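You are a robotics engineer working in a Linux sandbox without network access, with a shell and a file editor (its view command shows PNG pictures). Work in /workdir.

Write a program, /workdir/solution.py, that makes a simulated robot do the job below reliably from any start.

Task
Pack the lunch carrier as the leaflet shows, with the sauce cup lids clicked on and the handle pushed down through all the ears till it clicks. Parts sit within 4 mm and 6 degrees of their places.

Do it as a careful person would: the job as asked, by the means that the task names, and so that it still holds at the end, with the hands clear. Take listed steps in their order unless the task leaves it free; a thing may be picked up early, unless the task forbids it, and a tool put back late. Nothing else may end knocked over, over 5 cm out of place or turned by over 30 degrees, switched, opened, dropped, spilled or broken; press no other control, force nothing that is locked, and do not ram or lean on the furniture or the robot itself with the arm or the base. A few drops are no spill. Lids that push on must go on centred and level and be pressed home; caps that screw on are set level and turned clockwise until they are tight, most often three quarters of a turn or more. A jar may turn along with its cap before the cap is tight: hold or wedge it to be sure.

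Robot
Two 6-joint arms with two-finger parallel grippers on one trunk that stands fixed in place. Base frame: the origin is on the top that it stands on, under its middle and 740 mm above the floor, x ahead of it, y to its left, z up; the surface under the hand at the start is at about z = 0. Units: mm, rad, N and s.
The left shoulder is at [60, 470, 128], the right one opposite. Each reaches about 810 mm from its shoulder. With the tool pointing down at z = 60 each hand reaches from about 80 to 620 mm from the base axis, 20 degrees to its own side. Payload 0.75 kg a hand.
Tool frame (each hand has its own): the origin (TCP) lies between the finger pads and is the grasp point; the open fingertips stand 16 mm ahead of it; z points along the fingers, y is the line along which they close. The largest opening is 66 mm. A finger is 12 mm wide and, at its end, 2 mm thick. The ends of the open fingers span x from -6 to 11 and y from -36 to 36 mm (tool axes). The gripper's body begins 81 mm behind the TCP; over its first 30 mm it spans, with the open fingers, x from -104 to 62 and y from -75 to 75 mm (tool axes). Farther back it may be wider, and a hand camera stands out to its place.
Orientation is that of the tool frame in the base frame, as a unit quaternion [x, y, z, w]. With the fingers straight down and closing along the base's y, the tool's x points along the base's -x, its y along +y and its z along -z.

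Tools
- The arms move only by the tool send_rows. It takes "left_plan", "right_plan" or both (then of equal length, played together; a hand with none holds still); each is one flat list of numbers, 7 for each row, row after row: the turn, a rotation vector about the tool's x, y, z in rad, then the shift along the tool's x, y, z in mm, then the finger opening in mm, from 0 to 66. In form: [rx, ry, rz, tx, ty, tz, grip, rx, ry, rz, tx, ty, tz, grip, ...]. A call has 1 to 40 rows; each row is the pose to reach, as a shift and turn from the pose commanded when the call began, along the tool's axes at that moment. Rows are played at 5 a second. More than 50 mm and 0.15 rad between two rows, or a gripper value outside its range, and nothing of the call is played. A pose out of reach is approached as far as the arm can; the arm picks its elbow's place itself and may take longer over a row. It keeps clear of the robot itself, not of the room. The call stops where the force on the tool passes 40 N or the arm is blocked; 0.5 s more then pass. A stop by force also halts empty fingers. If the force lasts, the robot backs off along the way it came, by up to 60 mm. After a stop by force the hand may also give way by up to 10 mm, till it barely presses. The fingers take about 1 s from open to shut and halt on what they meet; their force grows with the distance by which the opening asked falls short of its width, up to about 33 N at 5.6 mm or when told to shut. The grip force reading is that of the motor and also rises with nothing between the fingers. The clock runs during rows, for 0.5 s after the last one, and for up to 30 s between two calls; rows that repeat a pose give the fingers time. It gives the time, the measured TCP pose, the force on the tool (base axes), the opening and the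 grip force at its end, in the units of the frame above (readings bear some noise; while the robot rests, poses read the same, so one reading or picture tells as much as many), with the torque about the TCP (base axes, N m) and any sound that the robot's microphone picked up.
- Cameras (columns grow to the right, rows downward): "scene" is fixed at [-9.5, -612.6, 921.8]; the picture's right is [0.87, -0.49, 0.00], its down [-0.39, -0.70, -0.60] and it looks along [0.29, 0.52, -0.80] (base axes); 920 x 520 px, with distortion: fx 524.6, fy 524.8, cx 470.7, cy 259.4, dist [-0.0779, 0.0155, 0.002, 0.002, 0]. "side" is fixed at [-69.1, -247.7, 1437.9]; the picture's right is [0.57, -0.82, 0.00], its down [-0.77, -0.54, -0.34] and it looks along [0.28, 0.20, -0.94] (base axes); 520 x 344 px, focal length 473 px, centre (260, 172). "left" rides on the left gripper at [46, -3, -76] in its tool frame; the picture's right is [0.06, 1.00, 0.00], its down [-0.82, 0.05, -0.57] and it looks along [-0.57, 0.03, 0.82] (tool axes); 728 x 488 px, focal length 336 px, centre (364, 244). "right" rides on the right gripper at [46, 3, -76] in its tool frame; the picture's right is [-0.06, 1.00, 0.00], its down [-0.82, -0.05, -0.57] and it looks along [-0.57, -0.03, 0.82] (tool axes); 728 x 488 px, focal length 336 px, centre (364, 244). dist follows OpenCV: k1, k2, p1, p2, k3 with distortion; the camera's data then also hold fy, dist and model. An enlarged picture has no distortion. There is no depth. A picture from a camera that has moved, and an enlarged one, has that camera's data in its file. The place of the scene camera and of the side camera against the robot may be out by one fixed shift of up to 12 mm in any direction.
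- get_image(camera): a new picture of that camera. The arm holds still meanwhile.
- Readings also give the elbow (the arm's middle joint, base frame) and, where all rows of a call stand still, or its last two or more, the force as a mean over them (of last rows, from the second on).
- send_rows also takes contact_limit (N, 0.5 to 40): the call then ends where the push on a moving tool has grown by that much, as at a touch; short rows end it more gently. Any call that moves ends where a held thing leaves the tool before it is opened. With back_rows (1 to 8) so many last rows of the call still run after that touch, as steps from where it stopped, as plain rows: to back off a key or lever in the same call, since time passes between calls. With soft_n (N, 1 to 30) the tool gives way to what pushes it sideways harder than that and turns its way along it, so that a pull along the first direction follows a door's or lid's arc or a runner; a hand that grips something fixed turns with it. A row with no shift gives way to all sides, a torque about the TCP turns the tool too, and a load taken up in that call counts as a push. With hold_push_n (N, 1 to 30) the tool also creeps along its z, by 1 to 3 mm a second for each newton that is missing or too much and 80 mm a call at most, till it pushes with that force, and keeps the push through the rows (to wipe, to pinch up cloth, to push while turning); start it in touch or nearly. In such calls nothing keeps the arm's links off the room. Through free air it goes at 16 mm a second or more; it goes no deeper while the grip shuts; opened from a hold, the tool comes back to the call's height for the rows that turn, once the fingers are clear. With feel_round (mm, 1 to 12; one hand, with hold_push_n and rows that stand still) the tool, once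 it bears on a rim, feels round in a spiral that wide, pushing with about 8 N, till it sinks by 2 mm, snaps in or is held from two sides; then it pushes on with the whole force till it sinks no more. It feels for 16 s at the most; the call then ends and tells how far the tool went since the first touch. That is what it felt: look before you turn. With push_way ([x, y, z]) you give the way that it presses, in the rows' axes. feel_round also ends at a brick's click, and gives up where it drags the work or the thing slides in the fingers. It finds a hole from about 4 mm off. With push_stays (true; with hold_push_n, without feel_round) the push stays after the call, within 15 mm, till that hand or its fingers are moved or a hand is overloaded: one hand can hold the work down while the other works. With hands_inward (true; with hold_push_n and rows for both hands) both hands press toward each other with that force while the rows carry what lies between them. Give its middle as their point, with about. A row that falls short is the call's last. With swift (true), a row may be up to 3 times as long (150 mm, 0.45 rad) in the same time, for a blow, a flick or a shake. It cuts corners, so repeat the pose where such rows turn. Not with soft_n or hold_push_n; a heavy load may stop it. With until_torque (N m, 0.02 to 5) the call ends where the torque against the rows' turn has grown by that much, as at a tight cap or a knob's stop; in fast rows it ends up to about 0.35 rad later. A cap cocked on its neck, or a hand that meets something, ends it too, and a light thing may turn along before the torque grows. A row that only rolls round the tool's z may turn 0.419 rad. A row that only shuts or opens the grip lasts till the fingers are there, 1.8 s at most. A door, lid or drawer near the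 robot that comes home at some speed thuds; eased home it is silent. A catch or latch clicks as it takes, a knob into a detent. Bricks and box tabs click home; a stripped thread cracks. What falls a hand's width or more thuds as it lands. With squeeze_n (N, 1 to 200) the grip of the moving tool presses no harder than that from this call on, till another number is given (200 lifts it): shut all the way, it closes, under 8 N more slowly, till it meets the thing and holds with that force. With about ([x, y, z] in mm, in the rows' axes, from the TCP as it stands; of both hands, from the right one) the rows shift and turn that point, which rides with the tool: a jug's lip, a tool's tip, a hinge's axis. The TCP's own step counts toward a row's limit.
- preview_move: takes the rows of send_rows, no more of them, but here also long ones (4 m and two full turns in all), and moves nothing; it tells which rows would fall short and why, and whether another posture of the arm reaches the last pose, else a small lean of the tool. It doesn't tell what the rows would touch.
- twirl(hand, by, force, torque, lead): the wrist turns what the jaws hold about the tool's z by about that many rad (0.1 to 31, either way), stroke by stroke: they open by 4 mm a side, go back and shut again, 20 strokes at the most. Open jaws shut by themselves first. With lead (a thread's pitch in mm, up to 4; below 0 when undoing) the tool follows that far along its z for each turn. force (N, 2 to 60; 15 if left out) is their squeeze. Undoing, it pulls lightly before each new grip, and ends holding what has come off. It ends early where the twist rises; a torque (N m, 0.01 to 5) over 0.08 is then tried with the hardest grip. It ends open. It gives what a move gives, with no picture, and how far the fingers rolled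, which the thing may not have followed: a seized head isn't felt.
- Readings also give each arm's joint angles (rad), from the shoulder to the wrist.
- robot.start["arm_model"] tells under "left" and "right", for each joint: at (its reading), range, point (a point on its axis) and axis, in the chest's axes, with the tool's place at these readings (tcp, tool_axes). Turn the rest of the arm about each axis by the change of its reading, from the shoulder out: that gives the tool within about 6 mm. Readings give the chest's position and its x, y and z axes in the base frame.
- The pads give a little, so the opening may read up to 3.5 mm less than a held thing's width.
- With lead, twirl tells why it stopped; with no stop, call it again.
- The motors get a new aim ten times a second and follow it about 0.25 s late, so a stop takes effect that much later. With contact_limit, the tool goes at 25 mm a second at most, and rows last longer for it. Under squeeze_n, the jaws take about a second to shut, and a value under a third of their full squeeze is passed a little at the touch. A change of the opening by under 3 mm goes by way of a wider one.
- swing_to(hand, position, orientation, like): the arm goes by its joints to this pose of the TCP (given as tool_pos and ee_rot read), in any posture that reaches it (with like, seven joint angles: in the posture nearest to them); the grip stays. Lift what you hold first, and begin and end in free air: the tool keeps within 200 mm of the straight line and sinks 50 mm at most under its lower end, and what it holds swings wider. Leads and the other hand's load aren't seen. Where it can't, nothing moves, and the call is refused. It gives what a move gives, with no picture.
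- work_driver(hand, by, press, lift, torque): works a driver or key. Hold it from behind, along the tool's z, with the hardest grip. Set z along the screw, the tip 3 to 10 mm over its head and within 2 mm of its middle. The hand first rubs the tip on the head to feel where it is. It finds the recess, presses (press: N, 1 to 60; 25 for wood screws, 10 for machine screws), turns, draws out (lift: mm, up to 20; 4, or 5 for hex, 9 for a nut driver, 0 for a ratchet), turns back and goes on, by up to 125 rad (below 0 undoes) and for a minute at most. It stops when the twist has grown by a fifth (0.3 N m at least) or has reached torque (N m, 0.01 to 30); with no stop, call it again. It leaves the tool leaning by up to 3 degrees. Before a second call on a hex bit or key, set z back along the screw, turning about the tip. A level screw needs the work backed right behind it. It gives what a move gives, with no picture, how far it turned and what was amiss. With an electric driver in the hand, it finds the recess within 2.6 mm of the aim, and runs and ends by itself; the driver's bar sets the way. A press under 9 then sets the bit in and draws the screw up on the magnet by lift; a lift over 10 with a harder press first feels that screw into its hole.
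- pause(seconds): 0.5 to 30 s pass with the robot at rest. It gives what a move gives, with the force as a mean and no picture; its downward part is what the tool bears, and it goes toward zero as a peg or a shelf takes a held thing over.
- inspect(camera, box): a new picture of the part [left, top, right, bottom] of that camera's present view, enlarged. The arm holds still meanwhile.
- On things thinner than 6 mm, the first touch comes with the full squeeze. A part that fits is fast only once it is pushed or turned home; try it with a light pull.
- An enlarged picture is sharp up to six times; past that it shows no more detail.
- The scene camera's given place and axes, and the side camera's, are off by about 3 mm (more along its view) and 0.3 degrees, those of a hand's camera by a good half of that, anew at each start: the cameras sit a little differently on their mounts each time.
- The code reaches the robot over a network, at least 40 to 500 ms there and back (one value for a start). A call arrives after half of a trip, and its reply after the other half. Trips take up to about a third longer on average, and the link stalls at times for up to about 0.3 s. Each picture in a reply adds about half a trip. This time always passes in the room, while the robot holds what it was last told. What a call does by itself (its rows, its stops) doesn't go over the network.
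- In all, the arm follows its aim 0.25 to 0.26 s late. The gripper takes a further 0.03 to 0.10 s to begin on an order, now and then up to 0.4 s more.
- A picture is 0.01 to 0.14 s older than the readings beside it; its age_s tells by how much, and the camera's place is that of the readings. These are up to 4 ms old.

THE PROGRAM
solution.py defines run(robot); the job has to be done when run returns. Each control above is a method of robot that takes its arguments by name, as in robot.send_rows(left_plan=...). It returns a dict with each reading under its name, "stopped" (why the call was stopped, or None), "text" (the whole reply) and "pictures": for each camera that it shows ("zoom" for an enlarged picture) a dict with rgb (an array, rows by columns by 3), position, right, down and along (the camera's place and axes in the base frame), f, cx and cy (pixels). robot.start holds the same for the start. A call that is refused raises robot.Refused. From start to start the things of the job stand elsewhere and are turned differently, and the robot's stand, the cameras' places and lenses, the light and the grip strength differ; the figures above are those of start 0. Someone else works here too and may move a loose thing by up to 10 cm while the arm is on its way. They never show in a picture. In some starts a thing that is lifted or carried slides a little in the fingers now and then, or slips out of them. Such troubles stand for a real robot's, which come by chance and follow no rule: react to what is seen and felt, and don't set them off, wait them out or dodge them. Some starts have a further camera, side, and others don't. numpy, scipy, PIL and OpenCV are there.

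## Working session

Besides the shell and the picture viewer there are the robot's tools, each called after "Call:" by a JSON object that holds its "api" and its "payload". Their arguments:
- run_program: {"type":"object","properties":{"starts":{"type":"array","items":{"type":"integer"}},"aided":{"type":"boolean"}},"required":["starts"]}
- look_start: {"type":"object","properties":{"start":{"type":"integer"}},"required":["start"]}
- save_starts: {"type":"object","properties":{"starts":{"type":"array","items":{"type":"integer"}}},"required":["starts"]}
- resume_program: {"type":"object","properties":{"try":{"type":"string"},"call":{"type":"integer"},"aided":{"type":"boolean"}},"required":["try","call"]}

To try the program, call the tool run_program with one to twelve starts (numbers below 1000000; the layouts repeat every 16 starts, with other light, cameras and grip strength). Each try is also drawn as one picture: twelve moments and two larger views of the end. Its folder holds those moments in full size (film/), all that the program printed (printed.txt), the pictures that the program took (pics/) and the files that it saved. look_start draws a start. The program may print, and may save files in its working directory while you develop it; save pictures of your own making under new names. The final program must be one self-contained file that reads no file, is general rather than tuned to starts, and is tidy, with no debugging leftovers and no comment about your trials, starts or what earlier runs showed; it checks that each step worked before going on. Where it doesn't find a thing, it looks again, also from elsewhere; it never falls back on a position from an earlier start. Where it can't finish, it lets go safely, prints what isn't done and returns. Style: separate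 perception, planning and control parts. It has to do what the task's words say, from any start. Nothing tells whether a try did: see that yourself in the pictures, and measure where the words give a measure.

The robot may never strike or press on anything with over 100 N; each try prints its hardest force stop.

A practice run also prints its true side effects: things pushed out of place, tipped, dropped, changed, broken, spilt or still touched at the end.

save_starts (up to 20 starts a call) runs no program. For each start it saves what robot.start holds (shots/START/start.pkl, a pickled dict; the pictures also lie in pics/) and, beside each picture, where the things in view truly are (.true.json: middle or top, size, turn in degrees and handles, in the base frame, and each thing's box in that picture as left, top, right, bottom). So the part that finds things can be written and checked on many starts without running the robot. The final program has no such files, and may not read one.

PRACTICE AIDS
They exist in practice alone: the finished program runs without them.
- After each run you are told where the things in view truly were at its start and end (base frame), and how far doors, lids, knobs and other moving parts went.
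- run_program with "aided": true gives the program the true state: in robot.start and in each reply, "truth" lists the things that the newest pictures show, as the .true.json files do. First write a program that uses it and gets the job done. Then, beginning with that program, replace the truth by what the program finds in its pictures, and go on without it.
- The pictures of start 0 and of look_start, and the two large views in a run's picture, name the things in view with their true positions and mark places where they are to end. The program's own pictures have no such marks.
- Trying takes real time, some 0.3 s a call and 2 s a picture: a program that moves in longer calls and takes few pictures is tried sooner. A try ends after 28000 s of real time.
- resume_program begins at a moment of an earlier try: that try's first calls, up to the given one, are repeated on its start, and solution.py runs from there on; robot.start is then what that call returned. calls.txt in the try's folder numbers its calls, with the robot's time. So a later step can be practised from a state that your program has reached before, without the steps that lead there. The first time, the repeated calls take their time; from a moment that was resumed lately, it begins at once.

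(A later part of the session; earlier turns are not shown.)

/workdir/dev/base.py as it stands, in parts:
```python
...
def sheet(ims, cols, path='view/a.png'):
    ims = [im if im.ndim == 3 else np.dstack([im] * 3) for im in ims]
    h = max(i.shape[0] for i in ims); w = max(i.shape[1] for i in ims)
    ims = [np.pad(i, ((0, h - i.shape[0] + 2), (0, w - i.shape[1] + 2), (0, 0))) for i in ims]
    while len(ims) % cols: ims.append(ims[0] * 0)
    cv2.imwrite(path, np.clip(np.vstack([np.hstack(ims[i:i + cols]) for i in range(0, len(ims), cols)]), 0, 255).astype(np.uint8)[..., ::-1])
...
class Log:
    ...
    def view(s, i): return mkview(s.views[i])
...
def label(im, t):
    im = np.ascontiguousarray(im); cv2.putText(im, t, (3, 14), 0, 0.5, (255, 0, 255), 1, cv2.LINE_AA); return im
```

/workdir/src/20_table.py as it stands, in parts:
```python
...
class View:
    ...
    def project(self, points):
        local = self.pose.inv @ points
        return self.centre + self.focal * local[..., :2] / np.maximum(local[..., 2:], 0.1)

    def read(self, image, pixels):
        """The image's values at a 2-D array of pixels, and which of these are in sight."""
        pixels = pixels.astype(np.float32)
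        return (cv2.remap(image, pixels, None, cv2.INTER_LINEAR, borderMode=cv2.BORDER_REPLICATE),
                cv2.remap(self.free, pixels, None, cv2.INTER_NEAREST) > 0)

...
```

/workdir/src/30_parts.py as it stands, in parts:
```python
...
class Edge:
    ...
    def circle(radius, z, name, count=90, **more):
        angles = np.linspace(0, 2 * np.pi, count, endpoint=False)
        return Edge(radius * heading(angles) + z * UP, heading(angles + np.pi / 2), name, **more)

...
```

Call:
{"api": "run_program", "payload": {"starts": [11,12,14,15,16,17,20,21], "aided": true}}

```text
start 11: the program ran to its end; ended at 649 s after 374 calls; force stops 0; side effects: none; picture: runs/016_start11/film.png
truly, at the start (base frame, mm): teal tin middle [224.0, -47.0, 26.0], turned 86.0 degrees; cream tin middle [125.0, 151.0, 26.0], turned 38.0 degrees; yellow tin middle [433.0, 53.0, 26.0], turned -95.0 degrees; tin lid middle [384.0, -466.0, 17.0], turned 59.0 degrees; sauce cup middle [308.0, 148.0, 16.0], turned 49.0 degrees; spring roll middle [110.0, -262.0, 13.0], turned -19.0 degrees; sauce cup middle [286.0, 415.0, 16.0], turned 162.0 degrees; spring roll middle [257.0, -235.0, 17.0], turned 162.0 degrees; sauce cup lid middle [141.0, 327.0, 6.0], turned 55.0 degrees; sauce cup lid middle [428.0, 277.0, 6.0], turned 45.0 degrees; carrier handle middle [457.0, -171.0, 107.0], turned -95.0 degrees; square dish middle [274.0, -265.0, 4.0], turned -69.0 degrees; leaflet middle [655.0, 118.0, 133.0], turned -95.0 degrees
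truly, at the end (base frame, mm): teal tin middle [197.0, -1.0, 26.0], turned -16.0 degrees; cream tin middle [197.0, -2.0, 72.0], turned -16.0 degrees; yellow tin middle [197.0, -3.0, 118.0], turned 165.0 degrees; tin lid middle [196.0, -1.0, 155.0], turned 134.0 degrees; sauce cup middle [205.0, 26.0, 23.0], turned 4.0 degrees; spring roll middle [190.0, -26.0, 66.0], turned 164.0 degrees; sauce cup middle [188.0, -28.0, 23.0], turned 71.0 degrees; spring roll middle [203.0, 20.0, 66.0], turned 164.0 degrees; sauce cup lid middle [188.0, -28.0, 36.0], turned 8.0 degrees; carrier handle middle [197.0, -1.0, 117.0], turned -15.0 degrees; square dish middle [274.0, -265.0, 4.0], turned -69.0 degrees; handle holder middle [459.0, -171.0, 25.0], turned -95.0 degrees
sur 1 2 3 4 5 6 7 8 9 10 11 | calls 374 real 979

start 12: the program ran to its end; ended at 705 s after 420 calls; force stops 0; side effects: none; picture: runs/016_start12/film.png
truly, at the start (base frame, mm): teal tin middle [206.0, -64.0, 26.0], turned 8.0 degrees; cream tin middle [180.0, 123.0, 26.0], turned -66.0 degrees; yellow tin middle [440.0, 51.0, 26.0], turned 21.0 degrees; tin lid middle [426.0, -458.0, 17.0], turned -146.0 degrees; sauce cup middle [327.0, 256.0, 16.0], turned 176.0 degrees; spring roll middle [259.0, -276.0, 17.0], turned 82.0 degrees; sauce cup middle [125.0, 254.0, 16.0], turned 179.0 degrees; spring roll middle [251.0, -404.0, 13.0], turned 158.0 degrees; sauce cup lid middle [409.0, 295.0, 6.0], turned -72.0 degrees; sauce cup lid middle [300.0, 405.0, 6.0], turned 91.0 degrees; carrier handle middle [411.0, -172.0, 107.0], turned -69.0 degrees; handle holder middle [413.0, -172.0, 25.0], turned -69.0 degrees; square dish middle [226.0, -262.0, 4.0], turned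 -96.0 degrees; leaflet middle [667.0, 82.0, 133.0], turned -91.0 degrees
truly, at the end (base frame, mm): teal tin middle [201.0, -46.0, 26.0], turned 163.0 degrees; cream tin middle [201.0, -46.0, 72.0], turned -17.0 degrees; yellow tin middle [201.0, -46.0, 118.0], turned -17.0 degrees; tin lid middle [200.0, -45.0, 155.0], turned -75.0 degrees; sauce cup middle [193.0, -74.0, 23.0], turned 83.0 degrees; spring roll middle [195.0, -68.0, 66.0], turned 162.0 degrees; sauce cup middle [209.0, -18.0, 23.0], turned 148.0 degrees; sauce cup lid middle [193.0, -74.0, 36.0], turned -164.0 degrees; sauce cup lid middle [209.0, -18.0, 36.0], turned 0.0 degrees; carrier handle middle [201.0, -46.0, 117.0], turned -18.0 degrees; square dish middle [226.0, -262.0, 4.0], turned -96.0 degrees; handle holder middle [412.0, -172.0, 25.0], turned -69.0 degrees
sur 1 2 3 4 5 6 7 7 8 9 10 11 | calls 420 real 1064

start 14: the program ran to its end; ended at 863 s after 450 calls; force stops 0; side effects: none; picture: runs/016_start14/film.png
truly, at the start (base frame, mm): teal tin middle [227.0, -20.0, 26.0], turned 20.0 degrees; cream tin middle [171.0, 169.0, 26.0], turned -63.0 degrees; yellow tin middle [436.0, 87.0, 26.0], turned 157.0 degrees; tin lid middle [508.0, -342.0, 17.0], turned 11.0 degrees; sauce cup middle [386.0, 290.0, 16.0], turned 111.0 degrees; spring roll middle [90.0, -166.0, 13.0], turned -29.0 degrees; sauce cup middle [314.0, 219.0, 16.0], turned -99.0 degrees; spring roll middle [73.0, -243.0, 13.0], turned -171.0 degrees; sauce cup lid middle [298.0, 330.0, 6.0], turned 57.0 degrees; sauce cup lid middle [472.0, 259.0, 6.0], turned -13.0 degrees; carrier handle middle [457.0, -109.0, 107.0], turned -98.0 degrees; leaflet middle [658.0, 235.0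, 133.0], turned -95.0 degrees; square dish middle [257.0, -195.0, 4.0], turned -90.0 degrees
truly, at the end (base frame, mm): teal tin middle [199.0, -3.0, 26.0], turned -16.0 degrees; cream tin middle [198.0, -4.0, 72.0], turned -16.0 degrees; yellow tin middle [197.0, -4.0, 118.0], turned 165.0 degrees; tin lid middle [197.0, -3.0, 155.0], turned 69.0 degrees; sauce cup middle [206.0, 26.0, 23.0], turned 5.0 degrees; spring roll middle [205.0, 18.0, 66.0], turned -16.0 degrees; sauce cup middle [191.0, -31.0, 23.0], turned 170.0 degrees; spring roll middle [192.0, -26.0, 66.0], turned 164.0 degrees; sauce cup lid middle [206.0, 26.0, 36.0], turned -18.0 degrees; sauce cup lid middle [191.0, -31.0, 36.0], turned -29.0 degrees; carrier handle middle [199.0, -3.0, 117.0], turned -16.0 degrees; square dish middle [257.0, -195.0, 4.0], turned -90.0 degrees
Trying again: the place of the sauce cup lid is not ready
sur 1 2 3 4 rec 2 4 5 6 7 7 8 9 10 11 | calls 450 real 1274

start 15: the program ran to its end; ended at 682 s after 400 calls; force stops 0; side effects: none; picture: runs/016_start15/film.png
truly, at the start (base frame, mm): teal tin middle [220.0, 35.0, 26.0], turned -42.0 degrees; cream tin middle [221.0, 222.0, 26.0], turned 82.0 degrees; yellow tin middle [423.0, 127.0, 26.0], turned 171.0 degrees; tin lid middle [463.0, -246.0, 17.0], turned 7.0 degrees; sauce cup middle [291.0, 454.0, 16.0], turned 11.0 degrees; spring roll middle [182.0, -233.0, 13.0], turned 1.0 degrees; sauce cup middle [392.0, 338.0, 16.0], turned 88.0 degrees; spring roll middle [319.0, -287.0, 13.0], turned -8.0 degrees; sauce cup lid middle [418.0, 430.0, 6.0], turned 157.0 degrees; sauce cup lid middle [110.0, 309.0, 6.0], turned 92.0 degrees; carrier handle middle [423.0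, -66.0, 107.0], turned -77.0 degrees; leaflet middle [638.0, 190.0, 133.0], turned -84.0 degrees
truly, at the end (base frame, mm): teal tin middle [197.0, 3.0, 26.0], turned -17.0 degrees; cream tin middle [196.0, 2.0, 72.0], turned 163.0 degrees; yellow tin middle [196.0, 2.0, 118.0], turned 163.0 degrees; tin lid middle [195.0, 2.0, 155.0], turned 64.0 degrees; sauce cup middle [188.0, -24.0, 23.0], turned -96.0 degrees; spring roll middle [188.0, -20.0, 66.0], turned 162.0 degrees; sauce cup middle [205.0, 30.0, 23.0], turned 40.0 degrees; spring roll middle [203.0, 24.0, 66.0], turned 162.0 degrees; sauce cup lid middle [205.0, 30.0, 36.0], turned 51.0 degrees; sauce cup lid middle [188.0, -24.0, 36.0], turned 45.0 degrees; carrier handle middle [197.0, 3.0, 117.0], turned -17.0 degrees; square dish middle [257.0, -145.0, 4.0], turned -90.0 degrees
sur 1 2 3 4 5 6 7 8 9 10 11 | calls 400 real 1050

start 16: the program ran to its end; ended at 577 s after 352 calls; force stops 14, the hardest at 41 N; side effects: none; picture: runs/016_start16/film.png
truly, at the start (base frame, mm): teal tin middle [260.0, -72.0, 26.0], turned -88.0 degrees; cream tin middle [165.0, 95.0, 26.0], turned -6.0 degrees; yellow tin middle [456.0, 54.0, 26.0], turned 3.0 degrees; tin lid middle [348.0, -469.0, 17.0], turned 148.0 degrees; sauce cup middle [366.0, 218.0, 16.0], turned -105.0 degrees; spring roll middle [118.0, -153.0, 13.0], turned -95.0 degrees; sauce cup middle [269.0, 288.0, 16.0], turned -45.0 degrees; spring roll middle [353.0, -212.0, 13.0], turned -100.0 degrees; sauce cup lid middle [400.0, 394.0, 6.0], turned 11.0 degrees; sauce cup lid middle [497.0, 193.0, 6.0], turned 117.0 degrees; carrier handle middle [446.0, -195.0, 107.0], turned -82.0 degrees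; square dish middle [257.0, -245.0, 4.0], turned -90.0 degrees; handle holder middle [449.0, -195.0, 25.0], turned -82.0 degrees; leaflet middle [665.0, 182.0, 133.0], turned -87.0 degrees
truly, at the end (base frame, mm): teal tin middle [260.0, -14.0, 26.0], turned -25.0 degrees; cream tin middle [261.0, -15.0, 72.0], turned 156.0 degrees; yellow tin middle [456.0, 54.0, 26.0], turned 3.0 degrees; tin lid middle [348.0, -469.0, 17.0], turned 148.0 degrees; sauce cup middle [250.0, -39.0, 23.0], turned -175.0 degrees; spring roll middle [118.0, -153.0, 13.0], turned -95.0 degrees; sauce cup middle [273.0, 12.0, 23.0], turned -115.0 degrees; spring roll middle [394.0, -222.0, 13.0], turned -88.0 degrees; sauce cup lid middle [273.0, 12.0, 36.0], turned -89.0 degrees; sauce cup lid middle [250.0, -39.0, 36.0], turned -87.0 degrees; carrier handle middle [457.0, -190.0, 107.0], turned -83.0 degrees; square dish middle [257.0, -245.0, 4.0], turned -90.0 degrees; handle holder middle [452.0, -192.0, 25.0], turned -83.0 degrees
Trying again: stopped in row 11 (right hand): the held thing left the tool; the commanded pose is now the measured one
Trying again: stopped in row 9 (right hand): the force on the tool passed its limit at 40 N (the readings are from after the stop); the commanded pose
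Trying again: stopped in row 9 (right hand): the force on the tool passed its limit at 40 N (the readings are from after the stop); the commanded pose
Trying again: stopped in row 9 (right hand): the force on the tool passed its limit at 40 N (the readings are from after the stop); the commanded pose
Trying again: stopped in row 9 (right hand): the force on the tool passed its limit at 40 N (the readings are from after the stop); the commanded pose
Trying again: stopped in row 9 (right hand): the force on the tool passed its limit at 40 N (the readings are from after the stop); the commanded pose
Trying again: stopped in row 9 (right hand): the force on the tool passed its limit at 40 N (the readings are from after the stop); the commanded pose
Trying again: stopped in row 9 (right hand): the force on the tool passed its limit at 40 N (the readings are from after the stop); the commanded pose
Trying again: stopped in row 9 (right hand): the force on the tool passed its limit at 40 N (the readings are from after the stop); the commanded pose
Trying again: stopped in row 9 (right hand): the force on the tool passed its limit at 40 N (the readings are from after the stop); the commanded pose
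Trying again: stopped in row 9 (right hand): the force on the tool passed its limit at 40 N (the readings are from after the stop); the commanded pose
Trying again: stopped in row 9 (right hand): the force on the tool passed its limit at 40 N (the readings are from after the stop); the commanded pose
Trying again: stopped in row 8 (right hand): the force on the tool passed its limit at 41 N (the readings are from after the stop); the commanded pose
Trying again: stopped in row 9 (right hand): the force on the tool passed its limit at 41 N (the readings are from after the stop); the commanded pose
Stopped: stopped in row 9 (right hand): the force on the tool passed its limit at 41 N (the readings are from after the stop); the commanded pose is n
sur 1 2 3 4 5 6 7 rec sur 7 rec 7 rec 7 rec 7 rec 7 rec 7 rec 7 rec 7 rec 7 rec 7 rec 7 rec 7 rec 7 rec 7 | calls 352 real 886

start 17: the program ran to its end; ended at 451 s after 293 calls; force stops 0; side effects: none; picture: runs/016_start17/film.png
truly, at the start (base frame, mm): teal tin middle [278.0, 42.0, 26.0], turned -99.0 degrees; cream tin middle [198.0, 241.0, 26.0], turned 113.0 degrees; yellow tin middle [372.0, 230.0, 26.0], turned 97.0 degrees; tin lid middle [429.0, -245.0, 17.0], turned 5.0 degrees; sauce cup middle [444.0, 401.0, 16.0], turned -25.0 degrees; spring roll middle [176.0, -303.0, 13.0], turned -54.0 degrees; sauce cup middle [516.0, 321.0, 16.0], turned 67.0 degrees; spring roll middle [118.0, -79.0, 13.0], turned 0.0 degrees; sauce cup lid middle [272.0, 392.0, 6.0], turned -132.0 degrees; sauce cup lid middle [407.0, 524.0, 6.0], turned -51.0 degrees; carrier handle middle [489.0, -66.0, 107.0], turned -67.0 degrees; leaflet middle [666.0, 274.0, 133.0], turned -88.0 degrees
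truly, at the end (base frame, mm): teal tin middle [228.0, 10.0, 26.0], turned -21.0 degrees; cream tin middle [198.0, 241.0, 26.0], turned 113.0 degrees; yellow tin middle [372.0, 230.0, 26.0], turned 97.0 degrees; tin lid middle [429.0, -245.0, 17.0], turned 5.0 degrees; sauce cup middle [238.0, 36.0, 23.0], turned -118.0 degrees; spring roll middle [176.0, -303.0, 13.0], turned -54.0 degrees; sauce cup middle [213.0, -15.0, 23.0], turned 45.0 degrees; spring roll middle [118.0, -79.0, 13.0], turned 0.0 degrees; sauce cup lid middle [238.0, 36.0, 36.0], turned 133.0 degrees; sauce cup lid middle [213.0, -15.0, 37.0], turned -177.0 degrees; carrier handle middle [489.0, -66.0, 107.0], turned -67.0 degrees; square dish middle [257.0, -145.0, 4.0], turned -90.0 degrees; handle holder middle [491.0, -65.0, 25.0], turned -67.0 degrees
Trying again: the place of the sauce cup lid is not ready
Trying again: the sauce cup is not to be seen
Trying again: the sauce cup is not to be seen
Trying again: the sauce cup is not to be seen
Trying again: the sauce cup is not to be seen
Trying again: the sauce cup is not to be seen
Trying again: the sauce cup is not to be seen
Trying again: the sauce cup is not to be seen
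Trying again: the sauce cup is not to be seen
Trying again: the sauce cup is not to be seen
Trying again: the sauce cup is not to be seen
Trying again: the sauce cup is not to be seen
Trying again: the sauce cup is not to be seen
Trying again: the sauce cup is not to be seen
Stopped: the sauce cup is not to be seen. Not done: sauce cup, sauce cup lid, cream tin, spring roll, spring roll, yellow tin, tin lid, carrier handle
The sauce cup may not sit right.
The sauce cup lid may not sit right.
sur 1 2 3 4 5 rec 3 rec 3 rec 3 rec 3 rec 3 rec 3 rec 3 rec 3 rec 3 rec 3 rec 3 rec 3 rec 3 rec 3 | calls 293 real 708

start 20: the program ran to its end; ended at 678 s after 377 calls; force stops 0; side effects: none; picture: runs/016_start20/film.png
truly, at the start (base frame, mm): teal tin middle [243.0, -42.0, 26.0], turned -76.0 degrees; cream tin middle [219.0, 134.0, 26.0], turned 91.0 degrees; yellow tin middle [426.0, 83.0, 26.0], turned 68.0 degrees; tin lid middle [485.0, -368.0, 17.0], turned -55.0 degrees; sauce cup middle [328.0, 353.0, 16.0], turned 160.0 degrees; spring roll middle [283.0, -377.0, 13.0], turned 29.0 degrees; sauce cup middle [358.0, 279.0, 16.0], turned 91.0 degrees; spring roll middle [303.0, -227.0, 17.0], turned 109.0 degrees; sauce cup lid middle [487.0, 298.0, 6.0], turned -100.0 degrees; sauce cup lid middle [173.0, 264.0, 6.0], turned -145.0 degrees; carrier handle middle [426.0, -125.0, 107.0], turned -113.0 degrees; square dish middle [266.0, -257.0, 4.0], turned -87.0 degrees; leaflet middle [652.0, 253.0, 133.0], turned -87.0 degrees
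truly, at the end (base frame, mm): teal tin middle [161.0, -30.0, 26.0], turned 167.0 degrees; cream tin middle [160.0, -31.0, 72.0], turned 167.0 degrees; yellow tin middle [160.0, -31.0, 118.0], turned -13.0 degrees; tin lid middle [160.0, -30.0, 155.0], turned 7.0 degrees; sauce cup middle [154.0, -57.0, 23.0], turned 86.0 degrees; spring roll middle [154.0, -54.0, 66.0], turned 166.0 degrees; sauce cup middle [167.0, -2.0, 23.0], turned 97.0 degrees; spring roll middle [166.0, -6.0, 66.0], turned 166.0 degrees; sauce cup lid middle [167.0, -2.0, 36.0], turned -24.0 degrees; sauce cup lid middle [154.0, -57.0, 36.0], turned 171.0 degrees; carrier handle middle [161.0, -30.0, 117.0], turned -13.0 degrees; square dish middle [266.0, -257.0, 4.0], turned -87.0 degrees
sur 1 2 3 4 5 6 7 8 9 10 11 | calls 377 real 1048

start 21: the program ran to its end; ended at 1243 s after 788 calls; force stops 0; side effects: none; picture: runs/016_start21/film.png
truly, at the start (base frame, mm): teal tin middle [286.0, -76.0, 26.0], turned -85.0 degrees; cream tin middle [167.0, 138.0, 26.0], turned -5.0 degrees; yellow tin middle [353.0, 93.0, 26.0], turned 84.0 degrees; tin lid middle [486.0, -393.0, 17.0], turned 139.0 degrees; sauce cup middle [353.0, 382.0, 16.0], turned -116.0 degrees; spring roll middle [89.0, -227.0, 13.0], turned -120.0 degrees; sauce cup middle [332.0, 238.0, 16.0], turned -103.0 degrees; spring roll middle [125.0, -53.0, 13.0], turned 35.0 degrees; sauce cup lid middle [434.0, 260.0, 6.0], turned -53.0 degrees; sauce cup lid middle [86.0, 321.0, 6.0], turned -21.0 degrees; carrier handle middle [475.0, -169.0, 107.0], turned -79.0 degrees; square dish middle [257.0, -245.0, 4.0], turned -90.0 degrees; handle holder middle [477.0, -168.0, 25.0],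 turned -79.0 degrees; leaflet middle [625.0, 190.0, 133.0], turned -93.0 degrees
truly, at the end (base frame, mm): teal tin middle [236.0, 6.0, 26.0], turned -21.0 degrees; cream tin middle [167.0, 138.0, 26.0], turned -5.0 degrees; yellow tin middle [353.0, 93.0, 26.0], turned 84.0 degrees; tin lid middle [486.0, -393.0, 17.0], turned 139.0 degrees; sauce cup middle [247.0, 32.0, 23.0], turned 148.0 degrees; spring roll middle [89.0, -227.0, 13.0], turned -120.0 degrees; sauce cup middle [226.0, -20.0, 23.0], turned -154.0 degrees; spring roll middle [125.0, -53.0, 13.0], turned 35.0 degrees; sauce cup lid middle [226.0, -20.0, 36.0], turned -164.0 degrees; sauce cup lid middle [74.0, 411.0, 6.0], turned -27.0 degrees; carrier handle middle [475.0, -169.0, 107.0], turned -79.0 degrees; square dish middle [257.0, -245.0, 4.0], turned -90.0 degrees; handle holder middle [477.0, -168.0, 25.0], turned -79.0 degrees; leaflet middle [625.0, 190.0, 133.0], turned -93.0 degrees
Trying again: the sauce cup lid is not to be seen
Trying again: not to be seen: sauce cup lid
Trying again: not to be seen: sauce cup lid
Trying again: not to be seen: sauce cup lid
Trying again: not to be seen: sauce cup lid
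Trying again: not to be seen: sauce cup lid
Trying again: not to be seen: sauce cup lid
Trying again: not to be seen: sauce cup lid
Trying again: not to be seen: sauce cup lid
Trying again: not to be seen: sauce cup lid
Trying again: not to be seen: sauce cup lid
Trying again: not to be seen: sauce cup lid
Trying again: not to be seen: sauce cup lid
Trying again: not to be seen: sauce cup lid
Stopped: not to be seen: sauce cup lid. Not done: sauce cup lid, cream tin, spring roll, spring roll, yellow tin, tin lid, carrier handle.
sur 1 2 3 4 5 rec sur rec sur rec sur rec sur rec sur rec sur rec sur rec sur rec sur rec sur rec sur rec sur rec sur rec sur | calls 788 real 1737
```

```bash
cd /workdir; awk '/^STEP 5/{c=1} /^STEP 3 sauce cup after call 2/{if(c)c++} c==1' runs/016_start17/log.txt | cut -c1-190 | sed -n '8,60p'; echo; awk '/^STEP 3/{c=1} /^STEP 2/{c=0} c==1' runs/016_start14/log.txt | cut -c1-190 | tail -42
```

```text
   grip #152 left width 49.4 force 27.4
   go #153 miss [ 0.4 -0.4 -0.6] held [-571.3   -4.1   24.4] yaw 124.5 tilt [-0.3  0.2] F [-0.4, 0.9, -5.3] 
   fit78 CupLid v2 share 0.99 moved [-0.2 -0.   0.6] [-0.   0.3  0. ] -> [ 2.4 -0.  20.9]
   fit79 Tin v2 share 0.88 moved [ 0.1 -0.  -0. ] [0.  0.  0.1] -> [231.6   4.3  -0. ]
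   fit80 PackedCup v2 share 0.92 moved [-0.3  1.  -0. ] [-0.  0. -0.] -> [220.5 -21.2   7. ]
   go #159 miss [-1.  -1.4 -0.9] held [ 1.8 -0.6 25. ] yaw 0.5 tilt [-0.3  0.4] F [-0.1, -1.3, 4.3] 
   go #160 miss [-1.3  0.6 -1.1] held [-0.1 -1.5 10.9] yaw 0.1 tilt [-0.1  0.4] F [0.7, -2.3, 2.5] 
   go #161 miss [ 0.7  1.8 -1.8] held [-2.   0.1 10.2] yaw -0.2 tilt [ 0.4 -0.2] F [0.6, 4.5, 2.3] 
   go #162 miss [-2.  -1.   0.6] held [ 1.7 -1.7 12.5] yaw -0.1 tilt [-0.3  0.4] F [-0.5, 4.0, 1.6] 
   go #163 miss [ 1.4 -0.4  0.8] held [-0.1  1.6 12.8] yaw 0.1 tilt [-0.  -0.3] F [0.9, -3.0, 4.1] 
   go #164 miss [-0.4 -1.4  0.4] held [ 1.5  0.1 12.4] yaw 0.2 tilt [-0.1  0.1] F [2.0, -2.2, 3.6] 
   go #165 miss [-1.   0.5 -5.2] held [-0.2 -1.1  6.8] yaw -0.1 tilt [ 0.1 -0.1] F [0.0, -4.9, 0.6] 
   fit81 CupLid v2 share 0.81 moved [-0.2 -0.  -0.2] [ 0.  0. -0.] -> [ 2.2 -0.1 20.6]
   fit82 CupLid v2 share 0.79 moved [-0.2 -0.3 -0.3] [ 0.6  0.3 -0. ] -> [ 2.1 -0.3 20.5]
   go #169 miss [-0.5  1.  -0.9] held [-0.8 -0.8 11.1] yaw 0.0 tilt [0.2 0.2] F [-1.6, 4.9, 0.9] 
   go #170 miss [ 0.1  0.9 -1. ] held [-1.  -0.3 11. ] yaw 0.3 tilt [0.3 0.3] F [-2.0, 4.3, 2.5] 
   go #171 miss [-0.7 -1.3  0.2] held [ 1.6 -0.1 12.2] yaw 0.0 tilt [-0.2 -0.2] F [2.4, -4.6, 2.7] 
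   go #172 miss [0.1 0.1 0.2] held [-0.1  0.1 12.2] yaw 0.0 tilt [0. 0.] F [-0.6, 1.8, 2.5] 
   fit83 CupLid v2 share 0.80 moved [-0.1 -0.  -0.1] [-0.  -0.1  0. ] -> [ 2.1 -0.1 20.6]
   fit84 CupLid v2 share 0.78 moved [-0.2 -0.3 -0.1] [ 0.3 -0.9 -0. ] -> [ 2.  -0.4 20.6]
   go #176 miss [ 0.4 -1.8  9. ] held [1.6 1.1 7.9] yaw 0.1 tilt [-0.7 -0.4] F [0.5, -4.9, 15.2] 
   press #177 4  held [2.2 1.4 7.8] yaw 0.0 tilt [-0.9 -0.5] F [0.1, -3.5, 16.5] 
   press #178 4  held [2.1 1.2 7.1] yaw 0.1 tilt [-1.  -0.3] F [0.0, -1.1, 17.7] 
   press #179 4  held [2.  1.  6.2] yaw 0.1 tilt [-1.  -0.3] F [1.2, -4.0, 21.2] 
   press #180 -12  held [1.8 1.2 6.2] yaw 0.1 tilt [-0.9 -0.2] F [-0.3, -3.3, 11.9] 
   go #181 miss [ 0.9 -1.1  2. ] held [ 0.8  1.2 56.9] yaw -0.1 tilt [-0.2  0.1] F [-2.6, 13.1, -1.9] 
   fit85 CupLid v2 share 0.76 moved [ 0.2 -0.   0.1] [ 0.   0.2 -0. ] -> [ 2.3 -0.2 20.6]
   fit86 CupLid v2 share 0.99 moved [ 0.6 -0.4 -0.7] [ 1.6  2.6 -0. ] -> [ 2.7 -0.5 19.9]
   fit87 Tin v2 share 0.87 moved [-0.  -0.1 -0. ] [0. 0. 0.] -> [231.6   4.2  -0. ]
   fit88 PackedCup v2 share 0.92 moved [-2.1  1.9  0. ] [ 0.  0. -0.] -> [218.3 -19.4   7. ]
   TROUBLE ('the place of the sauce cup lid is not ready',) ['work', 'advance', 'advance', 'pack', 'click_on', 'bring']
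Trying again: the place of the sauce cup lid is not ready
  TRUE teal tin [ 0.  0. 26.] yaw 0 tilt 0; sauce cup [ 0.2 28.8 23. ] yaw 83 tilt 0; sauce cup [ -4. -27.  23.] yaw 66 tilt 0; sauce cup lid [ 0.2 28.8 36. ] yaw -26 tilt 0; sauce cup lid [
  SEEN teal tin [ 0.  0. -0.] yaw 0.0; sauce cup lid [-0.4 28.5 30. ] yaw -89.7; sauce cup lid [ -4.5 543.9  -0. ] yaw 34.6; sauce cup [-0.4 28.5  7. ] yaw -89.7; sauce cup [ -4.6 -26.7   7.
STEP recover after call 184 t=325 cpu 19
   go #185 miss [-0.1  0.7 -0.4] held [ 0.8  3.3 47.6] yaw -0.0 tilt [2.4 1.4] F [1.6, -2.4, 3.4] 
   go #186 miss [-0.7  0.5 -0.7] held [ 0.6  2.4 37.7] yaw -0.0 tilt [2.4 1.4] F [1.3, -2.1, 4.0] 
   go #187 miss [-0.3  0.1 -1.4] held [ 0.5  2.2 27.5] yaw -0.0 tilt [2.4 1.4] F [1.2, -3.2, 3.4] 
   go #188 miss [-0.2  0.9 -1.7] held [-0.3  1.6 17.5] yaw -0.1 tilt [2.5 1.5] F [0.7, -1.2, 4.2] 
   go #189 miss [-0.4  0.9 -0.3] held [-1.   1.   9.4] yaw -0.1 tilt [2.4 1.3] F [1.5, -1.9, 3.3] 
   go #190 miss [-2.5 -1.2  0.8] held [ 1.1 -0.9  0.9] yaw -0.1 tilt [2.2 1.4] F [0.3, -2.9, 4.4] 
   grip #191 left width 56.4 force 0.0
   go #192 miss [-0.4  0.3 -2.6]
   fit89 Tin v2 share 0.84 moved [-0.8  0.3 -0.5] [ 1.2 -0.3 -0.9] -> [230.8   4.5  -0.5]
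   fit90 Tin v2 share 0.81 moved [-0.9 -0.3 -0. ] [ 0.  0. -1.] -> [230.7   3.9  -0. ]
   fit91 CupLid v2 share 0.97 moved [-0.1 -0.1  0. ] [ 0.  0. -0.] -> [240.3  30.6  30. ]
   fit92 CupLid v2 share 0.67 moved [ 0.2 -0.9  0. ] [ 0.  0. -0.] -> [215.9 -21.1  30. ]
  TRUE teal tin [ 0.  0. 26.] yaw 0 tilt 0; sauce cup [ 0.  27.9 23. ] yaw 83 tilt 0; sauce cup [ -5.  -28.7  23. ] yaw 66 tilt 0; sauce cup lid [ 0.  27.9 36. ] yaw -26 tilt 0; sauce cup li
  SEEN teal tin [ 0.  0. -0.] yaw 0.0; sauce cup lid [-0.4 28.4 30. ] yaw -89.7; sauce cup lid [ -5.  -28.6  30. ] yaw 89.8; sauce cup [-0.4 28.4  7. ] yaw -89.7; sauce cup [ -4.6 -26.7   7.
STEP 3 sauce cup after call 196 t=344 cpu 20
   fit93 PackedCup v1 share 0.22 moved [3.9 3.5 0. ] [-0.  0. -0.] -> [220.9 -15.9   7. ]
   TROUBLE ('the sauce cup is not to be seen',) ['work', 'advance', 'advance', 'pack', 'take_hold', 'find']
Trying again: the sauce cup is not to be seen

   go #108 miss [-1.6 -0.8 -0.4] held [ 1.  -1.4 47.6] yaw -0.3 tilt [0.3 0.2] F [0.7, -0.5, 1.9] 
   go #109 miss [-1.1  0.6 -0.8] held [-0.4 -1.3  8.2] yaw -0.4 tilt [0.2 0. ] F [-0.7, 1.4, 1.4] 
   go #110 miss [ 0.9  1.8 -1.4] held [-2.   0.4  7.6] yaw 0.3 tilt [ 0. -0.] F [-1.0, 6.0, 0.5] 
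   go #111 miss [ 0.  -0.4  0.7] held [0.5 0.2 9.7] yaw -0.3 tilt [-0.2 -0.1] F [0.2, -0.3, 2.7] 
   fit58 PackedCup v2 share 1.00 moved [-0.1  0.   0. ] [ 0.  -0.4  0. ] -> [ 1.8 -0.  36.8]
   go #115 miss [ 0.  -1.1  0.6] held [1.7 0.4 0.6] yaw -0.3 tilt [-0.8 -0.1] F [2.2, -7.0, 6.4] 
   grip #116 left width 50.1 force 0.1
   go #117 miss [ 0.6 -1.3  0. ]
   fit59 Tin v2 share 0.89 moved [-0.2  0.7 -0.5] [ 1.2 -0.3  0. ] -> [200.2  -3.4  -0.5]
   fit60 Tin v2 share 0.84 moved [-0.3  0.  -0. ] [ 0.  0. -0.] -> [200.1  -4.   -0. ]
   fit61 PackedCup v2 share 1.00 moved [ 0.1 -0.   0. ] [-0. -0. -0.] -> [206.4  25.    7. ]
   fit62 PackedCup v2 share 1.00 moved [ 0.2 -0.2  0. ] [ 0.  0. -0.] -> [192.6 -33.1   7. ]
  TRUE teal tin [ 0.  0. 26.] yaw 0 tilt 0; sauce cup [-2.2 29.5 23. ] yaw 21 tilt 0; sauce cup [  0.3 -30.1  23. ] yaw 6 tilt 0
  SEEN teal tin [ 0.  0. -0.] yaw 0.0; sauce cup [-1.8 29.6  7. ] yaw -89.6; sauce cup [  0.7 -30.1   7. ] yaw 89.7
STEP 4 sauce cup lid after call 121 t=229 cpu 17
   fit63 CupLid v1 share 1.00 moved [ 0.2  0.1 -0. ] [ 0. -0.  0.] -> [299.  328.6  -0. ]
   go #125 miss [0.9 0.9 0.1]
   fit64 CupLid v1 share 1.00 moved [-0.3 -0.2 -0. ] [0. 0. 0.] -> [298.7 328.4  -0. ]
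   fit65 CupLid v2 share 1.00 moved [ 0.1  0.1 -0. ] [0. 0. 0.] -> [298.9 328.5  -0. ]
   go #128 miss [ 0.6 -0.3  0.8]
   go #129 miss [ 0.2 -0.2 -0.9]
   grip #130 left width 49.2 force 33.3
   go #131 miss [-0.3 -0.   0.5] held [-317.2    8.6   25.5] yaw 75.3 tilt [0.3 0.3] F [-0.1, -0.4, -5.0] 
   fit66 CupLid v2 share 0.91 moved [-0.1 -0.   0.6] [0. 0. 0.] -> [ 2.4 -0.  19.6]
   fit67 Tin v2 share 0.75 moved [-0.2 -0.3 -0. ] [ 0. -0. -0.] -> [200.   -4.3  -0. ]
   fit68 PackedCup v2 share 0.99 moved [-0.   1.2 -0. ] [ 0.  0. -0.] -> [206.3  25.9   7. ]
   TROUBLE ('the place of the sauce cup lid is not ready',) ['work', 'advance', 'advance', 'pack', 'click_on', 'bring']
Trying again: the place of the sauce cup lid is not ready
  TRUE teal tin [ 0.  0. 26.] yaw 0 tilt 0; sauce cup [-2.2 29.5 23. ] yaw 21 tilt 0; sauce cup [  0.3 -30.1  23. ] yaw 6 tilt 0; sauce cup lid [-2.4 26.4 88. ] yaw -2 tilt 1
  SEEN teal tin [ 0.  0. -0.] yaw 0.0; sauce cup [-2.2 30.7  7. ] yaw -89.6; sauce cup [  0.7 -30.1   7. ] yaw 89.7
STEP recover after call 135 t=257 cpu 17
   go #137 miss [0.9 1.2 0.9] held [-317.7    9.8   18.8] yaw 75.3 tilt [-0.1 -0.5] F [0.4, -1.0, 3.7] 
   go #138 miss [-0.9 -0.2  1.4] held [-315.9    8.3   19.4] yaw 75.7 tilt [0.  0.1] F [1.9, 0.1, 3.1] 
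   go #139 miss [ 0.8 -0.5  0.3] held [-315.6    9.1    9.8] yaw 75.7 tilt [0.  0.1] F [1.9, 0.2, 3.0] 
   go #140 miss [-0.   0.  -1.2] held [-315.6    9.1   -1.5] yaw 75.7 tilt [0. 0.] F [0.7, -0.3, 2.2] 
   go #141 miss [ 0.2 -0.1 -1.3] held [-315.6    9.4  -11.6] yaw 75.7 tilt [0. 0.] F [0.9, 0.5, 3.7] 
   go #142 miss [ 0.2 -0.2 -0.3] held [-315.4    9.6  -20.5] yaw 75.7 tilt [-0.  0.] F [1.1, 0.4, 3.3] 
   go #143 miss [ 0.1 -0.1 -0.5] held [-315.4    9.7  -30.5] yaw 75.7 tilt [-0.  0.] F [1.3, 0.4, 4.5] 
   grip #144 left width 56.4 force 0.1
   go #145 miss [-1.  1. -2.]
  TRUE teal tin [ 0.  0. 26.] yaw 0 tilt 0; sauce cup [-2.2 29.5 23. ] yaw 21 tilt 0; sauce cup [  0.3 -30.1  23. ] yaw 6 tilt 0; sauce cup lid [-2.4 26.4 88. ] yaw -2 tilt 1
  SEEN teal tin [ 0.  0. -0.] yaw 0.0; sauce cup [-2.2 30.7  7. ] yaw -89.6; sauce cup [  0.7 -30.1   7. ] yaw 89.7
```

```bash
cd /workdir && ls runs/016_start21/film runs/016_start21/pics | head -40 | tr '\n' ' '; python3 dev/ev.py 016 | cut -c1-130 | grep -v "force on"; python3 - <<'E'
exec(open('dev/base.py').read())
ims=[]
L=Log('016_21'); 
for i in range(len(L.views)):
    v=L.view(i); px=v.project(np.array([74,411,6.]))
    if L.views[i]['n']>150 and (px>0).all() and (px<v.size).all() and len(ims)<4: 
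        im=v.rgb.copy(); cv2.circle(im,tuple(px.astype(int)),30,(0,255,0),1); ims.append(label(cv2.resize(im,(728,488)),'v%d'%i))
L=Log('016_16'); ims+= [L.view(-1).rgb, L.view(-2).rgb]
sheet(ims,2)
E
```

```text
runs/016_start21/film: 00_0s.png 01_44s.png 02_95s.png 03_137s.png 04_201s.png 05_284s.png 06_406s.png 07_562s.png 08_769s.png 09_905s.png 10_1063s.png 11_1243s.png  runs/016_start21/pics: 000_left.json 000_left.png 000_right.json 000_right.png 000_scene.json 000_scene.png 000_side.json 000_side.png 001_zoom.json 001_zoom.png 002_zoom.json 002_zoom.png 003_zoom.json 003_zoom.png 004_zoom.json 004_zoom.png 006_left.json 006_left.png 008_right.json 008_right.png 013_left.json 013_left.png 015_right.json 015_right.png 019_left.json runs/016_start11
runs/016_start12
runs/016_start14
runs/016_start15
  #41 t=65 teal tin [167.0, 48.0, 26.0] -> [141.0, 54.0, 26.0] hand 108
runs/016_start16
  #227 t=387 stopped in row 11 (right hand): the held thing left the tool; the comm []
runs/016_start17
runs/016_start20
  #71 t=120 sauce cup [299.0, 255.0, 16.0] -> [277.0, 247.0, 16.0] hand 103
runs/016_start21
  #155 t=288 sauce cup lid [86.0, 321.0, 6.0] -> [74.0, 411.0, 6.0] hand 98
```

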